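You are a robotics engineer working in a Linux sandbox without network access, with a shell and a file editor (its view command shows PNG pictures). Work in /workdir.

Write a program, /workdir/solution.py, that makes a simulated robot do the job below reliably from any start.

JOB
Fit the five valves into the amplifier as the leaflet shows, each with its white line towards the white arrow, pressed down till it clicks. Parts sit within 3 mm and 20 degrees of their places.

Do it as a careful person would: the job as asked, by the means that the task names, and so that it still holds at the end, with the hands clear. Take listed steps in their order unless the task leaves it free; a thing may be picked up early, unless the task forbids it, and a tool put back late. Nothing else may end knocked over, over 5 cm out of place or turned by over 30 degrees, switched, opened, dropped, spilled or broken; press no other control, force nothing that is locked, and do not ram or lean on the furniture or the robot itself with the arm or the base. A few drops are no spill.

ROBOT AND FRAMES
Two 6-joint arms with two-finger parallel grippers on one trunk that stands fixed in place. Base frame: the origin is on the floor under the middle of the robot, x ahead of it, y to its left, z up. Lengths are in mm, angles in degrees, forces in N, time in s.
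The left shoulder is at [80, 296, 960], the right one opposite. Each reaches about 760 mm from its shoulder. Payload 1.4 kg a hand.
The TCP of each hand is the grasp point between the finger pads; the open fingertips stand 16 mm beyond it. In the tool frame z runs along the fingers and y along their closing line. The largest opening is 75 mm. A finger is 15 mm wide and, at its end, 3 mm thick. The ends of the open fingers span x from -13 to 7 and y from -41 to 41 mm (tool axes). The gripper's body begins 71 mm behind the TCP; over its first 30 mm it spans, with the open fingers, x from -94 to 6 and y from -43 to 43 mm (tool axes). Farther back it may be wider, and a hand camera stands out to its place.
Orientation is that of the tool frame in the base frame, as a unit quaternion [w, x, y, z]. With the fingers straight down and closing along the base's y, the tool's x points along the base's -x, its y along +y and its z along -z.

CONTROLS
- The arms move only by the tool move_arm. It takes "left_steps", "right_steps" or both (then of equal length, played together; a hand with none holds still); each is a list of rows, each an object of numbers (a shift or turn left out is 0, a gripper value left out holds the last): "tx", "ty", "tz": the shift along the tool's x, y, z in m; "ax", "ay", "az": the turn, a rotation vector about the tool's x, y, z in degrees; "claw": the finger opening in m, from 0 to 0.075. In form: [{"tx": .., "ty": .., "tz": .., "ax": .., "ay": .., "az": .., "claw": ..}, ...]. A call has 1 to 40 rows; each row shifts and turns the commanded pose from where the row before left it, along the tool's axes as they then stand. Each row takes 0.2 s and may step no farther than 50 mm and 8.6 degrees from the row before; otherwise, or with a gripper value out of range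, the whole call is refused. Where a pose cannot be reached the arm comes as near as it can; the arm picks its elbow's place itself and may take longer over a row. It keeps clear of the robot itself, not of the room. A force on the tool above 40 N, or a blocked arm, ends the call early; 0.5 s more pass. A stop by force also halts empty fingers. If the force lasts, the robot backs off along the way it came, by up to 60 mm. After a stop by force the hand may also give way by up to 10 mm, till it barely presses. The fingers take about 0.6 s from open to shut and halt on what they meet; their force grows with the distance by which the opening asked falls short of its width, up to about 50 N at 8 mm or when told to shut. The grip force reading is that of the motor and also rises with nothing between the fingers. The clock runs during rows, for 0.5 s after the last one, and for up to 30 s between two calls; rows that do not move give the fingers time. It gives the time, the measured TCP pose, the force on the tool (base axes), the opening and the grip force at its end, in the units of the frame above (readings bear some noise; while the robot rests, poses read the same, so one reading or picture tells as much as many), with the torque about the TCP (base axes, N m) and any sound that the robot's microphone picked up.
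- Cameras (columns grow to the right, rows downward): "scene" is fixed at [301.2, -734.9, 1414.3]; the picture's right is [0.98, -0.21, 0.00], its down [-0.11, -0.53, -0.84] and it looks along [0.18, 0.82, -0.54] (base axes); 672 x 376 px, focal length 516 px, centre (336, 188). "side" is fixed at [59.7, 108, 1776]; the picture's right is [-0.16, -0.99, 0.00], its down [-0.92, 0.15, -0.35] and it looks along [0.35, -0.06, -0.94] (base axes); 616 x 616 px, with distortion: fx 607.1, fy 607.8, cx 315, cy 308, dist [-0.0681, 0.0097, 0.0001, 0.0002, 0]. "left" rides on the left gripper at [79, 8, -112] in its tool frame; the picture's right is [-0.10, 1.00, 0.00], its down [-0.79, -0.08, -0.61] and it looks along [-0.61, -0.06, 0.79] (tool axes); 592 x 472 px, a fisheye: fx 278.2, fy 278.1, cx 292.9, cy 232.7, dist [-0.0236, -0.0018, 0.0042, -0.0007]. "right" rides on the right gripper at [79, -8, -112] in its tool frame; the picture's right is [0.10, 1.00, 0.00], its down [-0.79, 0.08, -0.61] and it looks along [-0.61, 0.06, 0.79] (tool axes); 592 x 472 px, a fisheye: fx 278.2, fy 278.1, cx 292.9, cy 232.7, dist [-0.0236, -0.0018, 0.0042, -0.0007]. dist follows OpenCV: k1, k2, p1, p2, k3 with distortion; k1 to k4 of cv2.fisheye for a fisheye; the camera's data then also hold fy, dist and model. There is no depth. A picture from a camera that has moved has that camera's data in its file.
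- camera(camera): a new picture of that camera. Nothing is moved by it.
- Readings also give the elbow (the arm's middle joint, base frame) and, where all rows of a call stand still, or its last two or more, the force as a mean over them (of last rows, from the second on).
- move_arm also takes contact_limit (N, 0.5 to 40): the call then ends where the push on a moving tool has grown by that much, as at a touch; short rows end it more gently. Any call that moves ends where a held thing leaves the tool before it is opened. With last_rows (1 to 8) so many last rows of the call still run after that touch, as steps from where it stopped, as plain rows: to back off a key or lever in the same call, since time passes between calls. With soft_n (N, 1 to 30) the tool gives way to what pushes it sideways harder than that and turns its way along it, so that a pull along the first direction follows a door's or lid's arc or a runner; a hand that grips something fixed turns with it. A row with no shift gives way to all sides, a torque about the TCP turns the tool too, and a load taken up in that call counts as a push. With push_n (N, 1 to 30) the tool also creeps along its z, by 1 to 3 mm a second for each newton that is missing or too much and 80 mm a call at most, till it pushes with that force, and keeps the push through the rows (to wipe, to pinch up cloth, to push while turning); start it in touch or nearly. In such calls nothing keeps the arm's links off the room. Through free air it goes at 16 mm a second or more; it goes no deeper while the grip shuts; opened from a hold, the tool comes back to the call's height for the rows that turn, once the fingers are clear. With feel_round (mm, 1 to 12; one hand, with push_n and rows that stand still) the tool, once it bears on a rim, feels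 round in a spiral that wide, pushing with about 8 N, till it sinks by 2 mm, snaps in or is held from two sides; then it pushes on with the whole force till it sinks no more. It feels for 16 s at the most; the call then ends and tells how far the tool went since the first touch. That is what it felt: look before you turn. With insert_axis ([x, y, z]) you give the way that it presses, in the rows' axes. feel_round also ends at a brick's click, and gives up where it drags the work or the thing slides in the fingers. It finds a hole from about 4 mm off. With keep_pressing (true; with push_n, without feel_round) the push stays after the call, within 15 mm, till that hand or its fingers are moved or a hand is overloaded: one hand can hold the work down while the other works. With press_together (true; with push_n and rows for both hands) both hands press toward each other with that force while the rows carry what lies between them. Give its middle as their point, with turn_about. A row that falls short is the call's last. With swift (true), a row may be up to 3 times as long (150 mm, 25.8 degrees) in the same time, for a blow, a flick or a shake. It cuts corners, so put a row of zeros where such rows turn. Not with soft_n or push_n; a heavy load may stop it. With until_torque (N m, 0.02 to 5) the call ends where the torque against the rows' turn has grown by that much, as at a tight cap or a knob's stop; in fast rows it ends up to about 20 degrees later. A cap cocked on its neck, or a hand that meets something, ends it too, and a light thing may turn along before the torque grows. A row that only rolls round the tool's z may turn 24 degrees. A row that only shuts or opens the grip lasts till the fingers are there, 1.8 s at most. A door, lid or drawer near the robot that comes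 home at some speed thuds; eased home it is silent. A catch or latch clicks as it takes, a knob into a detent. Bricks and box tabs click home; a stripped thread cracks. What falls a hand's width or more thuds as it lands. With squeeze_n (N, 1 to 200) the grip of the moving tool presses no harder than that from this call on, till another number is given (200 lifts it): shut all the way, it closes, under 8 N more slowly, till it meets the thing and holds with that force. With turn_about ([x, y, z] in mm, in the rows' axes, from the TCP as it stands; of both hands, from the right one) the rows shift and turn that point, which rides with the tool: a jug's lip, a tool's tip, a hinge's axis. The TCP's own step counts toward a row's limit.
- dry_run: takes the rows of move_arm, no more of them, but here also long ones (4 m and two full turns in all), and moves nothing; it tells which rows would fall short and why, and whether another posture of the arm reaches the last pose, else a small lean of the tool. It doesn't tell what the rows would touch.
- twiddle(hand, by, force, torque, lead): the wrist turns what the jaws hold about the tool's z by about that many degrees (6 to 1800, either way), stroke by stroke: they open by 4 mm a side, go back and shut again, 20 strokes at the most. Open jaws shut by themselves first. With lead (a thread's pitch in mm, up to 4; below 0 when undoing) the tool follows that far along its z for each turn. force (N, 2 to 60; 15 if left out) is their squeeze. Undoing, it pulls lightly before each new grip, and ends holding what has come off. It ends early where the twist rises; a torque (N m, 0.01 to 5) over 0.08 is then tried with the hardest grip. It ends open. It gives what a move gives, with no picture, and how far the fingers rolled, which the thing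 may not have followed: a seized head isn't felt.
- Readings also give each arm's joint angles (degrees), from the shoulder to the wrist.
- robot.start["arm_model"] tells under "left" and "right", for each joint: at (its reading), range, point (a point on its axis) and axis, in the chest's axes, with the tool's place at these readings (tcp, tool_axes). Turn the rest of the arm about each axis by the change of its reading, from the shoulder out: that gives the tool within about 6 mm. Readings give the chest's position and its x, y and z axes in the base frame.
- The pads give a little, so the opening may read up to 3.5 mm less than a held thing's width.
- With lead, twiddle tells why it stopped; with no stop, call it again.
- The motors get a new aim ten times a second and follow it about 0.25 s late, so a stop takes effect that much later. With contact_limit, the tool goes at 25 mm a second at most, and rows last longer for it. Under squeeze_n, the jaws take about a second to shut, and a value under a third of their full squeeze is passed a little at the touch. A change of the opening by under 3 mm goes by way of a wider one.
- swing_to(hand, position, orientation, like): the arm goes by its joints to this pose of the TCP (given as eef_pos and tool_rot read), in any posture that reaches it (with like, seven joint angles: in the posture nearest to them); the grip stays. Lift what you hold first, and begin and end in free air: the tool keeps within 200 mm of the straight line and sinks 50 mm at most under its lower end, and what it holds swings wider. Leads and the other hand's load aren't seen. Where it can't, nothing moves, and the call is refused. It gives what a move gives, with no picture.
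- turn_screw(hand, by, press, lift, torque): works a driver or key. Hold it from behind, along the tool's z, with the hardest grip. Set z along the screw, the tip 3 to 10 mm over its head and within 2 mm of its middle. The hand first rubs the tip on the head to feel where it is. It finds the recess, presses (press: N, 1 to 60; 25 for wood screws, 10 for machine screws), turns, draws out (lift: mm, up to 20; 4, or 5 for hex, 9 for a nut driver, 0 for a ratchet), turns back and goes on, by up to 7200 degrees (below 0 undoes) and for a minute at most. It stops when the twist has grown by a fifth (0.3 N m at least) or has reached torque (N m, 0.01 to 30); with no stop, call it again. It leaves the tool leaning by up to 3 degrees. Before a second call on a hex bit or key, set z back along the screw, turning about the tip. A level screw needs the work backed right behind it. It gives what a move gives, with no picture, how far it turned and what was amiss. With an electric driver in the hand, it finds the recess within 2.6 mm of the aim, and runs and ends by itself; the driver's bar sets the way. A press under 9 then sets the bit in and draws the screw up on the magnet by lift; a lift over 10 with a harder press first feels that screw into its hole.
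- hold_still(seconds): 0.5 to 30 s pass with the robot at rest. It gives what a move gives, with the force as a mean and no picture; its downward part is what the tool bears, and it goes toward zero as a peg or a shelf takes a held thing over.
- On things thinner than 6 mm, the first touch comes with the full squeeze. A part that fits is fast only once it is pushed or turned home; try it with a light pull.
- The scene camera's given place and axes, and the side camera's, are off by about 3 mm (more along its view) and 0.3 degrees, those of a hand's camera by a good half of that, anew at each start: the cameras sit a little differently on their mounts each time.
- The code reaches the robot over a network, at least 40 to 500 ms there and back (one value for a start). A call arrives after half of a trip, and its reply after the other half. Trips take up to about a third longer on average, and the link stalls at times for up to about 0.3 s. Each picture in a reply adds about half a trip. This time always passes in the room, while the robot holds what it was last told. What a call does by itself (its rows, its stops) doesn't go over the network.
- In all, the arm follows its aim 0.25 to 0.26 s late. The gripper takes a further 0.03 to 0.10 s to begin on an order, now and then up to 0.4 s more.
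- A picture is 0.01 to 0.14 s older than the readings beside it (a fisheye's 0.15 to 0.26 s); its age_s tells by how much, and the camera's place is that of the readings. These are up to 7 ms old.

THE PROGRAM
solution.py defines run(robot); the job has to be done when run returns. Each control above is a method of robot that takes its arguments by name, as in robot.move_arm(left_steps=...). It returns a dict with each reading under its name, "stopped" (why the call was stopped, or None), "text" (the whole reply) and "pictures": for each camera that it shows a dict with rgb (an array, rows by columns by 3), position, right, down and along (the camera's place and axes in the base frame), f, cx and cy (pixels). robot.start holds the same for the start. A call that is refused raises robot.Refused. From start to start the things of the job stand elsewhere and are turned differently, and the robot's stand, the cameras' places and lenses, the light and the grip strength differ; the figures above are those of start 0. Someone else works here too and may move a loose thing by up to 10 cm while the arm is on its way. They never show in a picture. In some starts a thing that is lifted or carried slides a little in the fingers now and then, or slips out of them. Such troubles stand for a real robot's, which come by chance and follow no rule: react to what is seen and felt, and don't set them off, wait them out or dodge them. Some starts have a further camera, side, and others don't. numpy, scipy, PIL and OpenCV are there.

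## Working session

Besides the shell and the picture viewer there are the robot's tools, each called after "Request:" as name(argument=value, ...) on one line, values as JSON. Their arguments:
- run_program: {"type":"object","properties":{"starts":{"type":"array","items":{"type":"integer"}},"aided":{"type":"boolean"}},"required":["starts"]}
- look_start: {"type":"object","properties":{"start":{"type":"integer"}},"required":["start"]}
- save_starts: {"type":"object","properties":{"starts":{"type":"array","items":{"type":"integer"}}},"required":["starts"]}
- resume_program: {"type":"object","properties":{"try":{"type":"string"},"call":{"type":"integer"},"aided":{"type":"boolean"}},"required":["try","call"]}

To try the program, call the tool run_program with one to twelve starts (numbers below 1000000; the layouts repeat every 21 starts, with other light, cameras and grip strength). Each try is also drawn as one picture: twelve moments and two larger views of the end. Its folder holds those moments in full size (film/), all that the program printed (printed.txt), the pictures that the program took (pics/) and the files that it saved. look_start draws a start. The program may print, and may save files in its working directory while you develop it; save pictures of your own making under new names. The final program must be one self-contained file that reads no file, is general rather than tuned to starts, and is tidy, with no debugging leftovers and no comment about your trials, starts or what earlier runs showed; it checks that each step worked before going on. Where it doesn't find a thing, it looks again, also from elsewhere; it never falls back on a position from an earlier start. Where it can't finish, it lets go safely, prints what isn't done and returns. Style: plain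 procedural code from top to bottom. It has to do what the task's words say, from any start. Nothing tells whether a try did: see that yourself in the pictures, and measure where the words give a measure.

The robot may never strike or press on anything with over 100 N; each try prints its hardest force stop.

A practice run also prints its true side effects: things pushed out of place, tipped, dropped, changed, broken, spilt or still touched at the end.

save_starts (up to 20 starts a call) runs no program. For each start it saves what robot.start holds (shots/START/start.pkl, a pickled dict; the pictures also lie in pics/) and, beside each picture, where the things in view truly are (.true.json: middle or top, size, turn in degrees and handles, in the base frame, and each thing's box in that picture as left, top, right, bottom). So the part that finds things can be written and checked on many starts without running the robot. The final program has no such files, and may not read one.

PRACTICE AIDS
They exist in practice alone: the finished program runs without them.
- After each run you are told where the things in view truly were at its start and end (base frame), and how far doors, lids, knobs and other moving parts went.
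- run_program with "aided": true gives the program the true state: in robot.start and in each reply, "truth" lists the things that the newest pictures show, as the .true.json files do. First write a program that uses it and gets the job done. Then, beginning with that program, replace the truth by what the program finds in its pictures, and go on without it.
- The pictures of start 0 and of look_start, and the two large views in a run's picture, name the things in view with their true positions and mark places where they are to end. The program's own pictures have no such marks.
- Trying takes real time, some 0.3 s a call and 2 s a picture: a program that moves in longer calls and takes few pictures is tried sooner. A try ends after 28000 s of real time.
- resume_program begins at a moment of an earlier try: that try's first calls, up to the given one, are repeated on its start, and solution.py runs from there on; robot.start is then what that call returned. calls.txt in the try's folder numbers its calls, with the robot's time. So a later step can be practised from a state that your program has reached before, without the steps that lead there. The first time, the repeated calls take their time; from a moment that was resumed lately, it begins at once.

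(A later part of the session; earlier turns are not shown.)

```bash
cd /workdir && cat src/e_plan.py src/f_see.py
```

```text
# ---------------------------------------------------------------- planning

AZIMUTHS, TILTS = np.arange(-180, 180, 10), (20, 25, 30, 35, 40, 45, 50, 55, 60)
SPOTS = [(x, y) for x in (-120, -175) for y in (-70, 10, 90)]  # free table in front of the sockets
HANDLING = 8  # the cost of setting a valve down and picking it up again


def standing(valve):
    return valve["axis"][2] > 0.7


def middle(valve):
    return valve["foot"] + valve["axis"] * SHAPE[valve["kind"]]["height"] / 2


def other(arm):
    return JOB["arms"][arm["hand"] == "left"]


def resting_valves():
    return [valve for valve in JOB["valves"] if all(valve is not arm["load"] for arm in JOB["arms"])]


def floor_at(places):
    """The height of what a valve would rest on at places: the table, the rack or the chassis."""
    floor = np.full(len(places), TABLE)
    for thing, centre, half, top in ((JOB["rack"], (0, 0), (75, 95), RACK_TOP), (JOB["amp"], (22, 0), (62, 125), CHASSIS)):
        if thing:
            floor[np.all(np.abs((places - thing["xy"]) @ rz(thing["yaw"])[:2, :2] - centre) < half, 1)] = top
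    return floor


def obstacles(without=None, stray=0):
    """Rounded blocks standing on the table, as rows of (x, y, yaw, half length, half width, rounding, top).
    Loose valves are widened by stray, in case they have been moved."""
    rows = [(0, 0, 0, 135, 380, 0, 900)]
    if JOB["amp"]:
        for x, half_x, half_y, top in ((22, 76, 126, 825), (70, 28, 126, 872), (330, 180, 230, 1080)):
            rows.append((*on_amp(JOB["amp"], (x, 0, 0))[:2], JOB["amp"]["yaw"], half_x, half_y, 0, top))
    if JOB["rack"]:
        rows.append((*JOB["rack"]["xy"], JOB["rack"]["yaw"], 75, 95, 0, RACK_TOP))
    for valve in resting_valves():
        if valve is not without:
            height, radius = SHAPE[valve["kind"]]["height"], SHAPE[valve["kind"]]["radius"]
            half, top = (0, valve["foot"][2] + height - 3) if standing(valve) else (height / 2 - 8, middle(valve)[2] + radius)
            rows.append((*middle(valve)[:2], bearing(valve["axis"]), half, 0, radius + stray * (not valve["seated"]), top))
    return np.array(rows, float)


def hand_points(arm, opening):
    """The hand as rows of (x, y, z, radius) in the tool frame."""
    fingers = np.vstack([finger_points(opening, side, 6) for side in (1, -1)])
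    body = [(x, y, z, 5) for x in (-90, -65, -40, -20, 2) for z, half in ((-75, 60), (-105, 72))
            for y in np.linspace(-half, half, 7)]
    camera = [(x, 8 * SIDE[arm["hand"]], -118, 20 if x == 79 else 12) for x in (25, 50, 79)]
    return np.vstack([np.c_[fingers, np.zeros(len(fingers))], body, camera, (-44, 0, -166, 45)])


def load_points(arm):
    if arm["load"] is None:
        return np.zeros((0, 4))
    shape, (foot, axis, _) = SHAPE[arm["load"]["kind"]], arm["grasp"]
    return np.array([(*(foot + z * axis), shape["radius"]) for z in np.linspace(10, shape["height"] - 10, 5)])


def clearance(points, p, R, things):
    """The least gap between balls that ride with a pose and the table or the things on it."""
    x, y, z = (points[:, :3] @ R.T + p).T[..., None]
    x, y, (c, s, _) = x - things[:, 0], y - things[:, 1], heading(things[:, 2]).T
    beside = np.hypot(np.maximum(np.abs(c * x + s * y) - things[:, 3], 0),
                      np.maximum(np.abs(c * y - s * x) - things[:, 4], 0)) - things[:, 5]
    gap = np.hypot(np.maximum(beside, 0), np.maximum(z - things[:, 6], 0)).min(1)
    return min((gap - points[:, 3]).min(), 6 + 3 * (z[:, 0] - points[:, 3] - TABLE).min())


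def pose_cost(arm, p, R, opening, things, least=7):
    """How awkward a pose is for joints and surroundings; infinite where it cannot be taken."""
    room = margin(joints_for(arm, p, R))
    if room >= 10:
        room = min(room, margin(joints_for(arm, p + 30 * UP, R)) + 3)
    gap = clearance(hand_points(arm, opening), p, R, things) if room >= 10 else -1
    return np.inf if gap < least else (max(0, 24 - room) / 8) ** 2 + (max(0, least + 15 - gap) / 8) ** 2


def open_width(kind):
    return min(75, SHAPE[kind]["width"] + 36)


def upright_costs(kind, foot, things, socket=False):
    """The cost of holding an upright valve at a place, by arm, tilt and azimuth."""
    p, costs = foot + SHAPE[kind]["grip"] * UP, np.zeros((2, len(TILTS), len(AZIMUTHS)))
    for a, t, z in np.ndindex(costs.shape):
        arm, R = JOB["arms"][a], tool(AZIMUTHS[z], TILTS[t])
        if socket:
            # The camera must face the white line, the other hand needs room to look on from its side,
            # and the soft wrist needs room to lean into the push.
            aside = SIDE[arm["hand"]] * wrap(AZIMUTHS[z] - JOB["amp"]["yaw"])
            cost = pose_cost(arm, p, R, SHAPE[kind]["width"] + 6, things, least=0.5) if -55 <= aside <= 25 else np.inf
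            if cost < np.inf:
                aim = leaning(arm, joints_for(arm, p, R), -15 * UP)
                bend = np.linalg.norm(spin_of(forward(arm["hand"], aim)[1] @ R.T))
                cost += (max(0, bend - 14) / 2) ** 2 + (max(0, -30 - aside, aside + 5) / 10) ** 2 if margin(aim) > 8 else np.inf
            costs[a, t, z] = cost + (max(0, 32 - TILTS[t]) / 8) ** 2
        else:
            costs[a, t, z] = pose_cost(arm, p, R, open_width(kind), things) + ((TILTS[t] - 42) / 20) ** 2
    return costs


def free_spots(things, radius):
    spots = [on_amp(JOB["amp"], (x, y, TABLE)) for x, y in SPOTS]
    return [foot for foot in spots if clearance(np.array([(0, 0, 25, 0)]), foot, np.eye(3), things) > radius]


def onward_costs(places):
    """The cost of the best way on for a valve in the hand, by arm, tilt, lacking turn and azimuth."""
    best = np.min([costs for _, costs in places], 0)
    return np.min([np.roll(best, (turn, -turn), (2, 3)) for turn in range(len(AZIMUTHS))], 0)


def routes(valve, index):
    """Where an upright valve can go next, the socket first, each place with the cost of all the rest
    of the way: by arm, tilt, the turn that the valve still lacks there, and the hand's azimuth."""
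    things, kind, seat = obstacles(valve), valve["kind"], socket_top(JOB["amp"], index)
    arrive = upright_costs(kind, np.r_[seat[:2], CHASSIS], things, socket=True)
    places = [(seat, arrive[:, :, None] + np.where(np.arange(len(AZIMUTHS)) == 0, 0, np.inf)[:, None])]
    spots = [(foot, upright_costs(kind, foot, things)[:, :, None]) for foot in free_spots(things, 35)]
    for _ in range(3):
        onward, places = onward_costs(places), places[:1]
        for foot, costs in spots:
            rest = np.minimum((costs + onward).min((0, 1, 3)), 200)
            rest += np.clip(np.maximum(np.roll(rest, 1), np.roll(rest, -1)) - rest, 0, 10) / 2
            places.append((foot, HANDLING + costs + rest[:, None]))
    return places


def lacking_turn(line):
    """The steps of azimuth by which a white line has to be turned to face the arrow."""
    return round((JOB["amp"]["yaw"] + 180 - bearing(line)) / 10) % len(AZIMUTHS)


def plan_upright(valve, places):
    """The cost, arm and tool attitude for picking up a standing valve."""
    onward = np.minimum(onward_costs(places)[:, :, lacking_turn(valve["line"])], 300)
    costs = upright_costs(valve["kind"], valve["foot"], obstacles(valve)) + onward
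    a, t, z = np.unravel_index(costs.argmin(), costs.shape)
    return costs.min(), JOB["arms"][a], tool(AZIMUTHS[z], TILTS[t])


def plan_carry(arm, places):
    """Which of the places the held valve goes to upright, and the way its line is to face there."""
    _, axis, line = arm["grasp"]
    R, n = true_pose(arm)[1], len(AZIMUTHS)
    R = align(R @ axis, UP) @ R
    a, t = int(arm["hand"] == "right"), np.argmin(np.abs(np.degrees(np.arccos(-R[2, 2])) - TILTS))
    z, lacking = round((azimuth_of(R) - AZIMUTHS[0]) / 10), lacking_turn(R @ line)
    cost, turn, i = min((costs[a, t, (lacking - turn) % n, (z + turn) % n], turn, i)
                        for i, (_, costs) in enumerate(places) for turn in range(n))
    return (i, heading(bearing(R @ line) + 10 * turn)) if cost < np.inf else (None, None)


def grip_point(valve):
    p = valve["foot"] + valve["axis"] * SHAPE[valve["kind"]]["grip"]
    if not standing(valve):
        p += (23 - SHAPE[valve["kind"]]["lying"][0]) * UP
    return p


def plan_lying(valve):
    """The cost, arm and tool attitude for picking up a lying valve, and where to lay it down again, as
    (middle, direction), if no hand can take it where it lies in the one way that lets it be stood up."""
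    things, kind = obstacles(valve), valve["kind"]
    ahead = SHAPE[kind]["grip"] - SHAPE[kind]["height"] / 2

    def cost(arm, centre, direction, flip, tilt):
        floor = floor_at(centre[None, :2])[0]
        p, higher = np.r_[(centre + ahead * heading(direction))[:2], floor + 23], things[things[:, 6] > floor + 15]
        return pose_cost(arm, p, tool(direction + flip, tilt), open_width(kind), higher, least=6) + (tilt / 40) ** 2

    beds = [(min(max(cost(arm, foot, direction + off, 0, -30) for off in (-8, 8)) for arm in JOB["arms"]), i, direction, foot)
            for i, foot in enumerate(free_spots(things, 65)) for direction in AZIMUTHS]
    beds = sorted(bed for bed in beds if bed[0] < np.inf)[:40]
    options, here = [(np.inf, None, None, None)], (middle(valve), bearing(valve["axis"]))
    for arm in JOB["arms"]:
        options.append((cost(arm, *here, 0, -30), arm, tool(here[1], -30), None))
        for flip in (0, 180):
            for tilt in range(-30, 51, 8):
                first = cost(arm, *here, flip, tilt) + HANDLING
                options += [(first + cost(arm, foot, direction, flip, tilt) + rest, arm, tool(here[1] + flip, tilt), (foot, direction))
                            for rest, _, direction, foot in beds if first < np.inf]
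    return min(options, key=lambda option: option[0])


def hands_apart(arm, p, R):
    """The gap between a hand at this pose and the other hand, where that holds a valve."""
    if other(arm)["load"] is None:
        return np.inf
    a, b, (there, attitude) = hand_points(arm, 75), hand_points(other(arm), 50), true_pose(other(arm))
    distances = np.linalg.norm((a[:, :3] @ R.T + p)[:, None] - (b[:, :3] @ attitude.T + there), axis=2)
    return (distances - a[:, 3:] - b[:, 3]).min()


def view_pose(arm, target, azimuth, distance, tilt):
    """A pose near the wanted one from which the hand's camera has the target in the clear part of its picture."""
    things, least, best = obstacles(), np.inf, None
    around = [valve for valve in resting_valves() if np.hypot(*(middle(valve) - target)[:2]) > 25]
    changes = np.array(list(product(range(-90, 91, 10), range(-14, 22, 7), (0, 30, 60), (0, -35, 35))))
    for cost, turn, lean, back, squint in sorted(zip(((changes / (15, 7, 35, 25)) ** 2).sum(1), *changes.T)):
        if cost >= least:
            break
        eye = target - (distance + back) * tool(azimuth + turn, tilt + lean) @ (-0.26, 0, 0.966)
        R = tool(azimuth + turn + squint, tilt + lean)
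        p = eye - R @ CAMERA
        cost += 12 * any(covers(eye, v, target, 12) and (target - middle(v)) @ (target - eye) > 0 for v in around)
        cost += pose_cost(arm, p, R, 75, things, least=12) if hands_apart(arm, p, R) > 50 else np.inf
        if cost < least:
            least, best = cost, (p, R)
    return best


# ---------------------------------------------------------------- looking

def picture_of(arm):
    picture = JOB["robot"].camera(camera=arm["hand"])["pictures"][arm["hand"]]
    (p0, R0), (p, R) = read_pose(arm), true_pose(arm)
    cam = moved(develop(picture, p0, R0, reading(arm, "gripper_width")), p - p0, spin_of(R @ R0.T), p0)
    there, attitude = true_pose(other(arm))
    parts = [part @ attitude.T + there for part in hand_parts(reading(other(arm), "gripper_width"))]
    hide(cam, [part for part in parts if ((part - cam["p"]) @ cam["R"][:, 2]).min() > 0])
    return dict(cam, tcp=p, placed=False)


def place_camera(arm, cam):
    """With the amplifier in plain view, correct the camera's and the hand's pose by it, and note the sighting."""
    amp, known = JOB["amp"], len(arm["sightings"]) > 2
    eye = min((cam["p"] - socket_top(amp, i) for i in range(len(ORDER))), key=np.linalg.norm)
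    telling = np.linalg.norm(eye) < np.clip(2.4 * eye[2], 230, 340)  # from afar or low down, distance is misjudged
    if known and not telling and not other(arm)["load"]:
        return cam
    valves = resting_valves() + [dict(a["load"], foot=held_pose(a)[0], axis=held_pose(a)[1]) for a in JOB["arms"] if a["load"]]
    fitted, quality = register(cam, amp, valves, 15 if arm["shift"].any() else 35 if len(arm["sightings"]) > 1 else 60)
    if quality < 0.5 or (known and np.linalg.norm(fitted["tcp"] - cam["tcp"]) > 20):
        return cam
    arm["shift"] = arm["shift"] + fitted["tcp"] - cam["tcp"]
    arm["twist"] = fitted["R"] @ cam["R"].T @ arm["twist"]
    if fitted["share"] > 0.5 and (telling or not known) and not arm["pressing"]:
        q, (p, R), back = read_joints(arm), true_pose(arm), rz(-amp["yaw"])
        arm["sightings"] = [s for s in arm["sightings"] if np.abs(s[0] - q).max() > 8]
        arm["sightings"].append((q, back @ (p - (*amp["xy"], 0)), back @ R))
    return dict(fitted, placed=True)


def look(arm):
    return place_camera(arm, picture_of(arm))


def look_at(arm, target, azimuth, distance, tilt):
    """Take the hand to a view of the target; None if it cannot get there."""
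    if JOB["amp"]:
        calibrate()
    pose = view_pose(arm, target, azimuth, distance, tilt)
    if pose is None or not (other(arm)["load"] or park(other(arm))) or not travel(arm, *pose):
        return None
    return look(arm) if JOB["amp"] else picture_of(arm)


def find_amp():
    """Find the sockets with the right hand's camera, then learn from them where both hands really are."""
    left, right = JOB["arms"]
    for x, y, azimuth in ((580, -100, 15), (540, -160, 0), (640, -60, 25), (520, 0, 40), (600, -260, 0), (460, -100, 15)):
        JOB["amp"], right["sightings"] = None, []
        right.update(offsets=np.zeros(9), shift=np.zeros(3), twist=np.eye(3))
        cam = look_at(right, np.array([x, y, 820.0]), azimuth, 310, 25)
        if cam is None:
            continue
        JOB["amp"] = spot_amp(cam)
        if place_camera(right, cam)["placed"] and right["sightings"]:
            break
    else:
        return False
    for arm, socket, azimuth, distance, tilt in ((right, 2, 35, 240, 45), (right, 2, -10, 260, 35), (left, 1, -30, 290, 30),
                                                 (left, 1, -50, 240, 45), (left, 1, -10, 270, 42)):
        look_at(arm, socket_top(JOB["amp"], socket), JOB["amp"]["yaw"] + azimuth, distance, tilt)
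    return all(arm["sightings"] for arm in JOB["arms"])


def survey():
    """Look over the table from several places for the rack and the valves that are not yet seated."""
    left, right = JOB["arms"]
    views = [(left, 20, 230, -20), (left, 20, 430, 10), (left, -140, 430, -15), (left, -140, 230, 10), (right, -130, 40, 20)]
    grid = np.mgrid[-270:220:4, -330:640:4].reshape(2, -1).T
    grid = grid[(grid[:, 0] < np.where(np.abs(grid[:, 1]) < 135, 30, 140)) | (grid[:, 1] > 230)]
    seated, cams, sightings = [valve for valve in JOB["valves"] if valve["seated"]], [], []
    for turn in (0, 25, -25):
        fresh = [look_at(arm, on_amp(JOB["amp"], (x, y, 790)), JOB["amp"]["yaw"] + azimuth + turn, 350, 25)
                 for arm, x, y, azimuth in views + [(right, -80, -150, 0), (left, -40, 80, -35)] * bool(turn)]
        fresh = [cam for cam in fresh if cam]
        cams += fresh
        JOB["rack"] = spot_rack(cams) if cams else None
        places = on_amp(JOB["amp"], np.c_[grid, np.full(len(grid), 790)])
        for cam in fresh:
            for kind in set(ORDER[len(seated):]):
                sightings += spot_valves(cam, kind, places[np.linalg.norm(places - cam["p"], axis=1) < 480, :2])
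        valves = agreed_valves(sightings, seated)
        if len(valves) == len(ORDER):
            break
    JOB.update(valves=valves, surveyed=True)


def see_valve(cam, valve, reach, depth):
    """Find a resting valve again, up to reach across and depth along the camera's ray from where it was,
    and note what shows of its white line."""
    kind, half = valve["kind"], SHAPE[valve["kind"]]["height"] / 2
    across, upwards, ray = view_axes(cam, middle(valve))
    # What seems higher in the picture is farther away rather than off its floor.
    away = upwards * (reach, reach, min(reach, 9)) * (reach, reach, min(reach, 9))
    tall = np.sqrt(away @ upwards)
    shifts = np.array([a * across + b * away / tall ** 2 for a in np.arange(-reach, reach + 1, 2) for b in np.arange(-tall, tall + 1, 2)])
    axes = UP[None] if standing(valve) else lying_axes(kind, bearing(valve["axis"]) + np.arange(-12, 13, 6))
    scores = np.array([rough_scores(cam, kind, middle(valve) - half * axis + shifts, axis) for axis in axes])
    way, i = np.unravel_index((scores - 0.0015 * np.linalg.norm(shifts, axis=1)).argmax(), scores.shape)
    found = fit_resting(cam, kind, middle(valve) - half * axes[way] + shifts[i], axes[way], depth)
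    if found["score"] < 0.27:
        return False
    valve.update(foot=found["foot"], axis=found["axis"])
    lines, evidence = line_evidence(cam, kind, valve["foot"], valve["axis"])
    if evidence.max() > SHAPE[kind]["plain"]:
        valve.update(line=lines[evidence.argmax()], sure=True)
    elif not valve["sure"]:
        # Not being plain to see, the line faces away; only from above does its end on the top show well.
        weight = 1 if ray @ valve["axis"] < -0.85 else 0.3
        valve["hints"] = valve["hints"] + weight * evidence - 0.15 * np.maximum(-lines @ ray, 0.4)
        valve["line"] = lines[valve["hints"].argmax()]
    return True


def in_plain_view(cam, valve):
    points = valve["foot"] + np.linspace(0, SHAPE[valve["kind"]]["height"], 5)[:, None] * valve["axis"]
    return (np.linalg.norm(middle(valve) - cam["p"]) < 330 and sample(cam["clear"], project(cam, points)[None]).min() > 0.99
            and not any(covers(cam["p"], v, points).any() for v in JOB["valves"] if v is not valve))


def inspect(arm, valve, azimuth, from_top):
    """Take a close look at a valve and its neighbours; False if they are not where they were."""
    for turn in (0, 30, -30):
        cam = look_at(arm, middle(valve), azimuth + turn, 215, 34 - abs(turn) / 4)
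        if cam and see_valve(cam, valve, 24, 3) and wrong_colour(cam, valve) < 0.15:
            break
    else:
        return False
    others = [v for v in JOB["valves"] if v is not valve and not v["seated"] and in_plain_view(cam, v)]
    if not all([see_valve(cam, v, 20, 3) for v in others]) and not JOB["surveyed"]:
        return False
    if from_top and standing(valve) and not valve["sure"]:
        cam = look_at(arm, grip_point(valve), azimuth, 190, 5)
        if cam:
            see_valve(cam, valve, 12, 1)
    return True


def holding(arm):
    return arm["load"] is not None and reading(arm, "gripper_width") > 0.5 * SHAPE[arm["load"]["kind"]]["width"]


def held_pose(arm):
    p, R = true_pose(arm)
    foot, axis, line = arm["grasp"]
    return p + R @ foot, R @ axis, R @ line


def note_grasp(arm, foot, axis, line):
    p, R = true_pose(arm)
    arm["grasp"] = ((foot - p) @ R, axis @ R, unit(line - (line @ axis) * axis) @ R)


def see_load(arm, watched=False):
    """Measure how the valve sits in the fingers, where it may have slid; False if it is not seen there.
    One camera judges distance and forward lean poorly, so these are kept unless the other hand's looks on too."""
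    if not holding(arm):
        return False
    cams, kind = [look(arm)], arm["load"]["kind"]
    if watched and cams[0]["placed"]:
        cams += [cam for cam in [look(other(arm))] if cam["placed"]]
    (foot, axis, line), (x, y, z) = held_pose(arm), true_pose(arm)[1].T
    views, free = view_axes(cams[0], true_pose(arm)[0]), 2 if len(cams) > 1 else 0.4
    kept = fit_valve(cams, kind, foot, axis, views * [[1.5], [1.5], [free]], views * [[1.3 * free], [2], [2]], line)
    slid = fit_valve(cams, kind, foot, axis, np.array([6 * x, 1.5 * y, 6 * z]), np.array([x, 8 * y, z]), line)
    foot, axis, fitted_line, score = slid if slid[3] > kept[3] + 0.06 / len(cams) ** 2 else kept
    if score < 0.22:
        return False
    lines, evidence = line_evidence(cams[0], kind, foot, axis)
    if evidence.max() > SHAPE[kind]["plain"]:
        line, arm["load"]["sure"] = lines[evidence.argmax()], True
    elif kind != "small" and facing(cams[0], foot, axis, line) > 0.75:
        line, arm["load"]["sure"] = -line, False
    note_grasp(arm, foot, axis, fitted_line if fitted_line @ line > 0.98 else line)
    return True


def sits_home(arm, valve):
    """Whether a valve that has been let go is seen to stand right down in its socket, turned the right way."""
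    verdict = True
    for turn in (None, 0, 25):
        cam = look(arm) if turn is None else look_at(arm, middle(valve), JOB["amp"]["yaw"] + turn, 200, 40)
        if cam and cam["placed"]:
            foot, _, line, score = fit_valve([cam], valve["kind"], valve["foot"], UP, np.diag((0.6, 0.6, 3)), np.eye(3), valve["line"])
            verdict = score > 0.25 and foot[2] < CHASSIS + 3 and line @ valve["line"] > 0.95
            if verdict:
                break
    return verdict
```

```bash
cd /workdir && cat src/g_act.py src/h_run.py exp/dbg.py sm.sh
```

```text
# ---------------------------------------------------------------- handling

def carry_pose(arm, foot, axis, line):
    """The tool's pose at which the held valve has this foot, axis and line."""
    held_foot, held_axis, held_line = arm["grasp"]
    frame = np.array([line, np.cross(axis, line), axis]).T
    R = frame @ np.array([held_line, np.cross(held_axis, held_line), held_axis])
    return foot - R @ held_foot, R


def relax(arm):
    """Aim at where the arm is, so that it presses on nothing."""
    command(arm, [read_joints(arm) + arm["trim"]])
    arm["pressing"] = False


def touch_down(arm, farthest):
    """Sink by small steps until the hand stays behind."""
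    p, R = true_pose(arm)
    for depth in range(2, farthest, 2):
        before, q = (joints_for(arm, p - d * UP, R) for d in (depth - 0.5, depth))
        if not command(arm, [q + arm["trim"] + PLAY * np.clip((q - before) / 0.02, -1, 1)], rest=2):
            break
        if true_pose(arm)[0][2] > p[2] - depth + 7:
            break
    relax(arm)


def let_go(arm, opening):
    """Open the fingers and rise clear of the valve."""
    shape, arm["load"] = SHAPE[arm["load"]["kind"]], None
    set_opening(arm, opening)
    rise(arm, 35 + shape["height"] - shape["grip"], pace=6)


def pick_up(arm, valve, attitude):
    """Lower the open fingers round a valve that has just been seen, centre them by sight, shut them and lift."""
    shape, upright, planned = SHAPE[valve["kind"]], standing(valve), bearing(valve["axis"])

    def grip_pose():
        turn = align(UP, valve["axis"]) if upright else rz(bearing(valve["axis"]) - planned)
        return grip_point(valve), turn @ attitude

    set_opening(arm, open_width(valve["kind"]))
    p, R = grip_pose()
    hover = 26 + (shape["height"] - shape["grip"] if upright else shape["radius"])
    if not (park(other(arm)) and travel(arm, p + hover * UP, R) and see_valve(look(arm), valve, 12, 1.5)):
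        return False
    for gap in (14, 5, 0, 0, 0, 0, 0, 0):
        p, R = grip_pose()
        if np.all(np.abs((p - true_pose(arm)[0]) @ R) < (3, 1.3, 3)):
            break
        if not glide(arm, p + gap * UP, R, tries=2):
            return False
        see_valve(look(arm), valve, 4, 0.4)
    if np.linalg.norm(p - true_pose(arm)[0]) > 6:
        return False
    note_grasp(arm, valve["foot"], valve["axis"], valve["line"])
    set_opening(arm, 0)
    arm["load"], JOB["surveyed"] = valve, False
    if not (holding(arm) and rise(arm, 12, pace=3) and rise(arm, 20)):
        return False
    if true_pose(arm)[0][2] < p[2] + 10:
        relax(arm)
        let_go(arm, shape["width"] + 14)
        return False
    return see_load(arm)


def put_down(arm, foot, axis, line):
    """Set the held valve on the table, and leave it there."""
    valve = arm["load"]
    if not travel(arm, *carry_pose(arm, foot + 28 * UP, axis, line)):
        return False
    for gap in (18, 10):
        see_load(arm)
        seen = held_pose(arm)[2]
        line = line if seen @ line > 0.95 else unit(seen - (seen @ axis) * axis)
        if not (holding(arm) and glide(arm, *carry_pose(arm, foot + gap * UP, axis, line), tries=2)):
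            return False
    touch_down(arm, 44)
    valve.update(foot=np.r_[held_pose(arm)[0][:2], foot[2]], axis=axis, line=line, hints=0)
    let_go(arm, open_width(valve["kind"]))
    return True


def land(arm, seat, line):
    """Steer the held valve by sight until its pins rest in the mouth of a socket."""
    depth, attitude = 0, None
    for _ in range(36):
        if not see_load(arm, watched=True):
            return False
        foot, axis, seen = held_pose(arm)
        if seen @ line < 0.8 or axis[2] < 0.94:
            return False
        off, gap, square = np.hypot(*(foot - seat)[:2]), foot[2] - seat[2], axis[2] > 0.9985 and seen @ line > 0.993
        if gap < -2 and off < 3 or square and off < 2 and gap < 0.6 + depth / 4:
            return True
        if attitude is None or not square:
            attitude = carry_pose(arm, seat, UP, line)[1]
        over = seat - attitude @ arm["grasp"][0]
        if square and gap < 9 and off < (1.3 if gap > 2.5 else 2):
            depth += 1.5
            moved_on = glide(arm, over - depth * UP, attitude, pace=2.5)
        elif gap < 3:
            depth, moved_on = 0, rise(arm, 8 - gap, pace=3)
        else:
            depth, moved_on = 0, glide(arm, over + max(6.5, gap / 2.2) * UP, attitude, tries=2)
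        if not moved_on:
            return False
    return False


def press(arm, p, R, force):
    """Lean down on the held valve with a force, keeping the hand over p at the attitude R."""
    q = joints_for(arm, np.r_[p[:2], true_pose(arm)[0][2] - 2], R)
    arm["pressing"] = True
    return command(arm, [leaning(arm, q, -force * UP) + arm["trim"]])


def press_home(arm, seat, line):
    """Press on the valve harder and harder, for as long as it stands in the socket's mouth, until it clicks."""
    for forces in ((2, 4, 6, 8), (10, 12, 14), (16, 18, 20)):
        p, R = carry_pose(arm, seat, UP, line)
        for force in forces:
            clicked = JOB["clicked"]
            if not press(arm, p, R, force) or clicked:
                return
        if not JOB["clicked"]:
            foot = held_pose(arm)[0] if see_load(arm, watched=True) else seat + 99
            if foot[2] > seat[2] - 1.5 and np.hypot(*(foot - seat)[:2]) > 1.5:
                return


def insert(arm, index):
    """Set the held valve into its socket, with the other hand's camera looking on, and press it home."""
    valve, seat, arrow = arm["load"], socket_top(JOB["amp"], index), JOB["amp"]["yaw"] + 180

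    def ease(turn):
        return min(margin(joints_for(arm, *carry_pose(arm, seat + 8 * UP, UP, heading(arrow + turn)))), 16) - abs(turn) / 5

    line = heading(arrow + max(range(-8, 9, 2), key=ease))
    if not travel(arm, *carry_pose(arm, seat + 26 * UP, UP, line)):
        return False
    for aside in (70, 55, 85):
        cam = look_at(other(arm), seat + 15 * UP, azimuth_of(true_pose(arm)[1]) + SIDE[arm["hand"]] * aside, 250, 36)
        if cam and cam["placed"]:
            break
    JOB["clicked"] = False
    for _ in range(5):
        if not land(arm, seat, line):
            return False
        press_home(arm, seat, line)
        relax(arm)
        if JOB["clicked"]:
            valve.update(foot=np.r_[seat[:2], CHASSIS], axis=UP, line=line, seated=True)
            JOB["amp"]["filled"] = index + 1
            let_go(arm, reading(arm, "gripper_width") + 12)
            valve["seated"] = sits_home(arm, valve)
            JOB["amp"]["filled"] = index + valve["seated"]
            return valve["seated"]
        if see_load(arm, watched=True) and held_pose(arm)[0][2] > seat[2] - 3:
            rise(arm, seat[2] + 9 - held_pose(arm)[0][2], pace=3)
    return False


def plan(valve, places):
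    return (*plan_upright(valve, places), None) if standing(valve) else plan_lying(valve)


def lay_down(arm, centre, direction):
    """Lay the held valve on its side, its middle over a place and its top towards a direction."""
    kind, (_, held_axis, held_line) = arm["load"]["kind"], held_pose(arm)
    axis, swing = lying_axes(kind, direction), rz(direction - bearing(held_axis))
    return put_down(arm, resting_feet(kind, centre[None, :2], axis)[0], axis, align(swing @ held_axis, axis) @ swing @ held_line)


def advance(valve, index):
    """Handle a valve once: into its socket if it is due and a hand can turn it right on the way, else nearer to that."""
    arm = min(JOB["arms"], key=lambda a: np.linalg.norm(middle(valve) - shoulder(a)))
    azimuth = bearing(middle(valve) - shoulder(arm))
    for first_look in (True, False):
        if not inspect(arm, valve, azimuth, from_top=first_look):
            return False
        places, looker = routes(valve, index), arm
        cost, arm, attitude, bed = plan(valve, places)
        if cost == np.inf or arm is looker:
            break
        azimuth = azimuth_of(attitude) if standing(valve) else bearing(middle(valve) - shoulder(arm))
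    upright = standing(valve)
    if cost == np.inf or not pick_up(arm, valve, attitude):
        return False
    calibrate()
    if bed:
        return lay_down(arm, *bed)
    first = 0 if upright and valve["sure"] and index == JOB["amp"]["filled"] else 1
    i, line = plan_carry(arm, places[first:])
    if i is None:
        return False
    return insert(arm, index) if i + first == 0 else put_down(arm, places[i + first][0], UP, line)


def free_hand(arm):
    """After a setback: put down whatever the hand still holds, and take it up out of the way."""
    if holding(arm):
        park(other(arm))
        rise(arm, 30, pace=4)
        see_load(arm)
    if holding(arm):
        valve, (_, axis, line) = arm["load"], held_pose(arm)
        places = routes(valve, ORDER.index(valve["kind"]))[1:]
        i, turned = plan_carry(arm, places)
        if i is None or not put_down(arm, places[i][0], UP, turned):
            spots = free_spots(obstacles(valve), 35) or [on_amp(JOB["amp"], (-150, -150, TABLE))]
            spot = max(spots, key=lambda foot: margin(joints_for(arm, *carry_pose(arm, foot, axis, line))))
            lift = SHAPE[valve["kind"]]["radius"] * np.hypot(*axis[:2]) + SHAPE[valve["kind"]]["height"] * max(0, -axis[2])
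            if holding(arm) and not put_down(arm, spot + lift * UP, axis, line):
                touch_down(arm, 200)
    if arm["load"] is not None:
        let_go(arm, reading(arm, "gripper_width") + 14)
    if true_pose(arm)[0][2] < 920:
        rise(arm, 930 - true_pose(arm)[0][2], pace=6)
    set_opening(arm, 75)


# ---------------------------------------------------------------- the job

def next_valve(index, setbacks):
    """The valve to handle next and its socket: one of the kind that is due, or one that stands in its way."""
    def effort(valve):
        cost = upright_costs(valve["kind"], valve["foot"], obstacles(valve)).min() if standing(valve) else plan_lying(valve)[0] + 10
        return cost + np.linalg.norm(valve["foot"] - on_amp(JOB["amp"], (-150, 0, TABLE))) / 50

    loose = [valve for valve in JOB["valves"] if not valve["seated"]]
    due = sorted(((effort(v), i) for i, v in enumerate(loose) if v["kind"] == ORDER[index]))
    free = [loose[i] for cost, i in due if cost < np.inf]
    if free or not due:
        return (free[setbacks // 3 % len(free)] if free else None), index
    wanted = loose[due[setbacks % len(due)][1]]
    near = [v for v in loose if v["kind"] != wanted["kind"] and np.linalg.norm(middle(v) - middle(wanted)) < 170 and effort(v) < np.inf]
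    valve = min(near, key=lambda v: np.linalg.norm(middle(v) - middle(wanted)), default=wanted)
    return valve, index if valve is wanted else len(ORDER) - 1 - ORDER[::-1].index(valve["kind"])


def fill_socket(index):
    """Work at one socket until its valve is seated, or too much has gone wrong."""
    setbacks = 0
    for _ in range(20):
        valve, socket = next_valve(index, setbacks)
        if valve is None or not advance(valve, socket):
            setbacks += 1 if valve else 3
            for arm in JOB["arms"]:
                free_hand(arm)
            if setbacks > 8:
                break
            survey()
        elif valve["seated"]:
            return True
    return False


def begin(robot):
    JOB.update(robot=robot, readings=robot.start, amp=None, rack=None, valves=[], clicked=False, surveyed=False)
    JOB["arms"] = [dict(hand=hand, offsets=np.zeros(9), shift=np.zeros(3), twist=np.eye(3), trim=np.zeros(6),
                        sightings=[], load=None, adrift=False, pressing=False) for hand in SIDE]
    for arm in JOB["arms"]:
        arm["aim"] = read_pose(arm)


def run(robot):
    begin(robot)
    if not find_amp():
        print("Not done: the amplifier's sockets were not found, so no valve is fitted.")
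        return
    survey()
    for index in range(len(ORDER)):
        if not fill_socket(index):
            print("Not done: no valve is fitted in", ", ".join(f"V{i + 1}" for i in range(index, len(ORDER))))
            break
    else:
        print("All five valves have clicked home.")
    for arm in JOB["arms"]:
        park(arm)


# ======== development hooks (not part of the final program)
import re, pickle, builtins, traceback, time
np.set_printoptions(precision=1, suppress=True, linewidth=200)
_F = open('log.txt', 'w'); _LOG = []; _TRUTH = {}; _DEPTH = [0]
def say(*a): builtins.print('%6.1f' % JOB['readings']['time_s'], ' ' * _DEPTH[0], *a, file=_F, flush=True)
_KN = {'small': 'small', 'brown': 'power', 'tall ': 'rectifier'}
def _note(r):
    _TRUTH['last'] = r.get('truth') or []
def true_valve(kind, centre):
    T = [t for t in _TRUTH.get('last', []) if t['name'].endswith('valve') and _KN[t['name'][:5]] == kind]
    return min(T, key=lambda t: np.linalg.norm(np.array(t['centre']) - centre + amp_error())) if T else None
def amp_error():
    if 'amp' not in _TRUTH or not JOB['amp']: return np.zeros(3)
    return np.r_[JOB['amp']['xy'] - _TRUTH['amp'], 0]
def to_world(p):
    return on_amp(JOB['amp'], np.array(p) - (*_TRUTH['amp'], 0))
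class _Spy:
    def __init__(s, robot): s.r = robot; s.start = robot.start; s.Refused = robot.Refused; _note(robot.start)
    def __getattr__(s, name):
        def f(**k):
            r = getattr(s.r, name)(**k)
            if name == 'camera':
                _note(r); _TRUTH['picture'] = r['pictures'][k['camera']]
                for t in _TRUTH['last']:
                    if t['name'] == 'valve amplifier': _TRUTH['amp'] = np.array(t['centre'][:2]) - (22.7, 0)
            else:
                if r.get('stopped'): say('STOP', r['stopped'])
                if r.get('heard'): say('HEARD', r['heard'])
                odd = [l for l in r['text'].splitlines() if not re.match(r'(time_s|left_|right_|chest|heard|truth|left joints allow|right joints allow)', l)]
                if odd and odd != _TRUTH.get('odd'): say('TEXT', name, ' | '.join(odd)[:600])
                _TRUTH['odd'] = odd
            return r
        return f
def _record(arm, cam):
    fr = [f.name for f in traceback.extract_stack() if not f.name.startswith('_') and f.name not in ('look', 'run', '<module>')][-3:]
    pic = dict(_TRUTH['picture']); rgb = pic.pop('rgb')
    _LOG.append(dict(n=len(_LOG), by=fr, hand=arm['hand'], png=cv2.imencode('.png', rgb)[1], pic=pic, read=read_pose(arm), opening=reading(arm, 'gripper_width'),
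        p=cam['p'], R=cam['R'], tcp=cam['tcp'], rot=true_pose(arm)[1], placed=cam['placed'], share=cam.get('share'), amp=dict(JOB['amp']) if JOB['amp'] else None, trueamp=_TRUTH.get('amp'),
        truth=[t for t in _TRUTH['last'] if 'valve' in t['name']], load=arm['load'] and arm['load']['kind'], grasp=arm.get('grasp'), t=JOB['readings']['time_s'],
        valves=[{k: v[k] for k in ('kind', 'foot', 'axis', 'line', 'seated')} for v in JOB['valves']], rack=JOB['rack']))
_register = register
def register(cam, amp, valves, reach):
    c, q = _register(cam, amp, valves, reach)
    _TRUTH['reg'] = 'reg%d q%.2f s%.2f %s %s' % (reach, q, c.get('share', 0), c['tcp'] - cam['tcp'], spin_of(c['R'] @ cam['R'].T))
    return c, q
_place_camera = place_camera
def place_camera(arm, cam):
    _TRUTH['reg'] = ''
    c = _place_camera(arm, cam); _record(arm, c); say('pic', len(_LOG) - 1, arm['hand'][0], c['tcp'], _TRUTH['reg']); return c
def _short(x):
    if isinstance(x, dict): return x.get('hand') or (x['kind'], x['foot']) if 'hand' in x or 'kind' in x else '.'
    if isinstance(x, np.ndarray) and x.shape == (3, 3): return 'az%.0f/t%.0f' % (wrap(bearing(x[:, 1]) - 90), np.degrees(np.arccos(-x[2, 2])))
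    if isinstance(x, (tuple, list)): return [_short(y) for y in x] if len(x) < 5 else '..'
    if isinstance(x, np.ndarray): return str(x) if x.size < 7 else '..'
    return round(float(x), 1) if isinstance(x, float) else x
def _trace(name):
    g = globals()[name]
    def _f(*a, **k):
        say(name, *[_short(x) for x in a]); _DEPTH[0] += 1
        try: r = g(*a, **k)
        finally: _DEPTH[0] -= 1
        if r is not True and r is not None: say(name, '->', _short(r))
        if name == 'survey': say('VALVES', [(v['kind'][:2], middle(v).round().tolist(), 's' if standing(v) else 'L') for v in JOB['valves']], JOB['rack'])
        return r
    globals()[name] = _f
_fit_valve = fit_valve
def fit_valve(*a, **k):
    r = _fit_valve(*a, **k); _TRUTH.setdefault('scores', []).append(round(float(r[3]), 2)); return r
def _vs(kind, foot, axis, line):
    c = foot + axis * SHAPE[kind]['height'] / 2; t = true_valve(kind, c)
    if not t or 'amp' not in _TRUTH: return ''
    return 'err %s tilt %d z %d dyaw %s' % (c - to_world(t['centre']), t['tilt'], t['foot_top_z'][0], '?' if line is None else round(wrap(bearing(line) - t['yaw'] + 90 - JOB['amp']['yaw'])))
_see_load, _see_valve = see_load, see_valve
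def see_load(arm, watched=False):
    _TRUTH['scores'] = []; r = _see_load(arm, watched)
    if not arm['load']: return r
    f, a, l = held_pose(arm)
    say('load' if r else 'LOAD FAILED', f - socket_top(JOB['amp'], min(JOB['amp']['filled'], 4)), 'ax', np.degrees(a[:2]), 'ln %.0f' % wrap(bearing(l) - 180 - JOB['amp']['yaw']), _TRUTH['scores'], 'g', arm['grasp'][0], 'w', reading(arm, 'gripper_width'), _vs(arm['load']['kind'], f, a, l))
    return r
def see_valve(cam, valve, reach, depth):
    _TRUTH['scores'] = []; r = _see_valve(cam, valve, reach, depth)
    say('see' if r else 'SEE FAILED', valve['kind'][:2], valve['foot'], np.degrees(valve['axis'][:2]), _TRUTH['scores'], valve['sure'], _vs(valve['kind'], valve['foot'], valve['axis'], valve['line']))
    return r
_run = run
def run(robot):
    for n in ('find_amp survey advance inspect plan plan_carry pick_up put_down touch_down insert land press_home let_go free_hand sits_home fill_socket').split():
        if n in globals(): _trace(n)
    _g = press
    def _p(arm, p, R, force):
        r = _g(arm, p, R, force); say('press', force, 'bend %.0f' % np.linalg.norm(spin_of(arm['aim'][1] @ read_pose(arm)[1].T)), true_pose(arm)[0] - p, spin_of(true_pose(arm)[1] @ R.T), reading(arm, 'ft_force')); return r
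    globals()['press'] = _p
    t0 = time.time()
    try: _run(_Spy(robot))
    except Exception: builtins.print(traceback.format_exc()[-900:]); say(traceback.format_exc())
    say('END real', round(time.time() - t0), [a['offsets'] for a in JOB['arms']], JOB['amp'])
    pickle.dump(_LOG, open('log.pkl', 'wb'))
#!/bin/bash
# short summary of a run's log
for d in "$@"; do echo "== $d"; grep -nE 'advance \(|-> False|plan ->|FAILED|STOP|TEXT|HEARD|Traceback|END' runs/$d/log.txt | sed -E 's/array|np\.(int|float)64//g; s/ +/ /g' | cut -c1-${W:-150}; done
```

```bash
cd /workdir && ls runs | tail -8 && W=170 ./sm.sh 022_start126 022_start127
```

```text
020_start105
020_start106
020_start115
021_start106
022_start126
022_start127
022_start129
022_start136
== 022_start126
16: 83.3 advance ('small', ([386.2, 141.4, 780.7])) 0
24: 127.4 plan -> [1.4, 'right', 'az30/t30', None]
31: 145.3 plan -> [1.5, 'left', 'az20/t35', None]
40: 175.3 SEE FAILED sm [389.8 137.6 781.2] [-0.4 -0.7] [0.26] True err [-0.7 -3. 0.2] tilt 0 z 781 dyaw 2
109: 273.3 HEARD snap
119: 282.6 advance ('small', ([389.1, 252.2, 783.5])) 1
124: 299.2 plan -> [5.7, 'left', 'az-20/t45', None]
145: 357.2 advance ('small', ([ 406.7, -140.1, 760. ])) 1
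151: 373.8 plan -> [1.7, 'right', 'az-20/t30', None]
191: 440.9 HEARD snap
201: 450.0 advance ('power', ([308.9, 124.8, 765.7])) 2
208: 469.5 plan -> [9.3, 'left', 'az-110/t40', None]
229: 532.7 advance ('power', ([ 349.8, -133.9, 760. ])) 2
237: 556.2 plan -> [1.5, 'right', 'az-60/t25', None]
281: 633.8 HEARD snap
291: 643.3 advance ('power', ([539.6, 196.5, 776.9])) 3
296: 656.8 plan -> [11.9, 'left', 'az13/t34', ['[ 350.1 -136.5 760. ]', (-90)]]
315: 716.1 advance ('power', ([351.9, -96.1, 776.5])) 3
321: 733.6 plan -> [1.3, 'right', 'az-92/t30', None]
346: 806.1 advance ('power', ([ 406.4, -216.2, 760. ])) 3
353: 818.2 plan -> [5.2, 'right', 'az-80/t30', None]
394: 892.9 HEARD snap
404: 902.4 advance ('rectifier', ([342.7, 40.1, 757.6])) 4
411: 919.5 plan -> [10.0, 'left', 'az-120/t40', None]
440: 999.0 advance ('rectifier', ([406.7, -58.7, 760. ])) 4
445:1015.3 plan -> [2.3, 'right', 'az-40/t30', None]
530:1148.8 HEARD snap
539:1174.9 END real 1339 [([-1.3, 1.1, -0.2, 3.9, -0.8, 1.8, 3.1, 2.4, 8.4]), ([ 0.9, -0.2, 0.1, -0.4, -0.5, 0.2, -3.1, -2.4, 4.2])] {'xy': ([ 523.1, -143.8]), 'yaw': (0.
== 022_start127
16: 78.9 advance ('small', ([374. , 137.2, 781.8])) 0
25: 122.9 plan -> [0.4, 'right', 'az30/t35', None]
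33: 140.6 plan -> [0.2, 'right', 'az30/t35', None]
73: 202.9 HEARD snap
85: 228.4 advance ('small', ([370.2, 246.7, 782.1])) 1
92: 242.3 plan -> [2.0, 'left', 'az-30/t40', None]
141: 319.2 HEARD snap
151: 328.6 advance ('power', ([305. , 134.2, 762.2])) 2
159: 348.6 plan -> [8.3, 'left', 'az-110/t40', None]
180: 410.3 advance ('power', ([397.8, -17.5, 760. ])) 2
187: 432.7 plan -> [0.2, 'right', 'az-30/t35', None]
256: 539.7 HEARD snap
266: 548.8 advance ('power', ([321.3, 307.4, 763.2])) 3
273: 566.9 plan -> [8.3, 'left', 'az-70/t40', None]
294: 619.6 advance ('power', ([340. , -16.5, 760. ])) 3
301: 646.3 plan -> [0.4, 'right', 'az110/t35', None]
348: 722.9 HEARD snap
358: 732.4 advance ('rectifier', ([544.5, 169.3, 761.4])) 4
363: 743.4 plan -> [9.2, 'left', 'az-70/t40', None]
386: 808.3 advance ('rectifier', ([ 342.2, -181.7, 760. ])) 4
391: 824.0 plan -> [1.1, 'right', 'az-40/t35', None]
441: 909.8 HEARD snap
450: 933.0 END real 1083 [([-0.3, 1.1, -0.6, 3.3, -2.9, 1. , -0.3, 3.7, 5.5]), ([-0.5, 0.5, 0.2, 4. , -1.1, 0.7, 0.3, -3.7, 4. ])] {'xy': ([ 514.7, -106.7]), 'yaw': (-0.2
```

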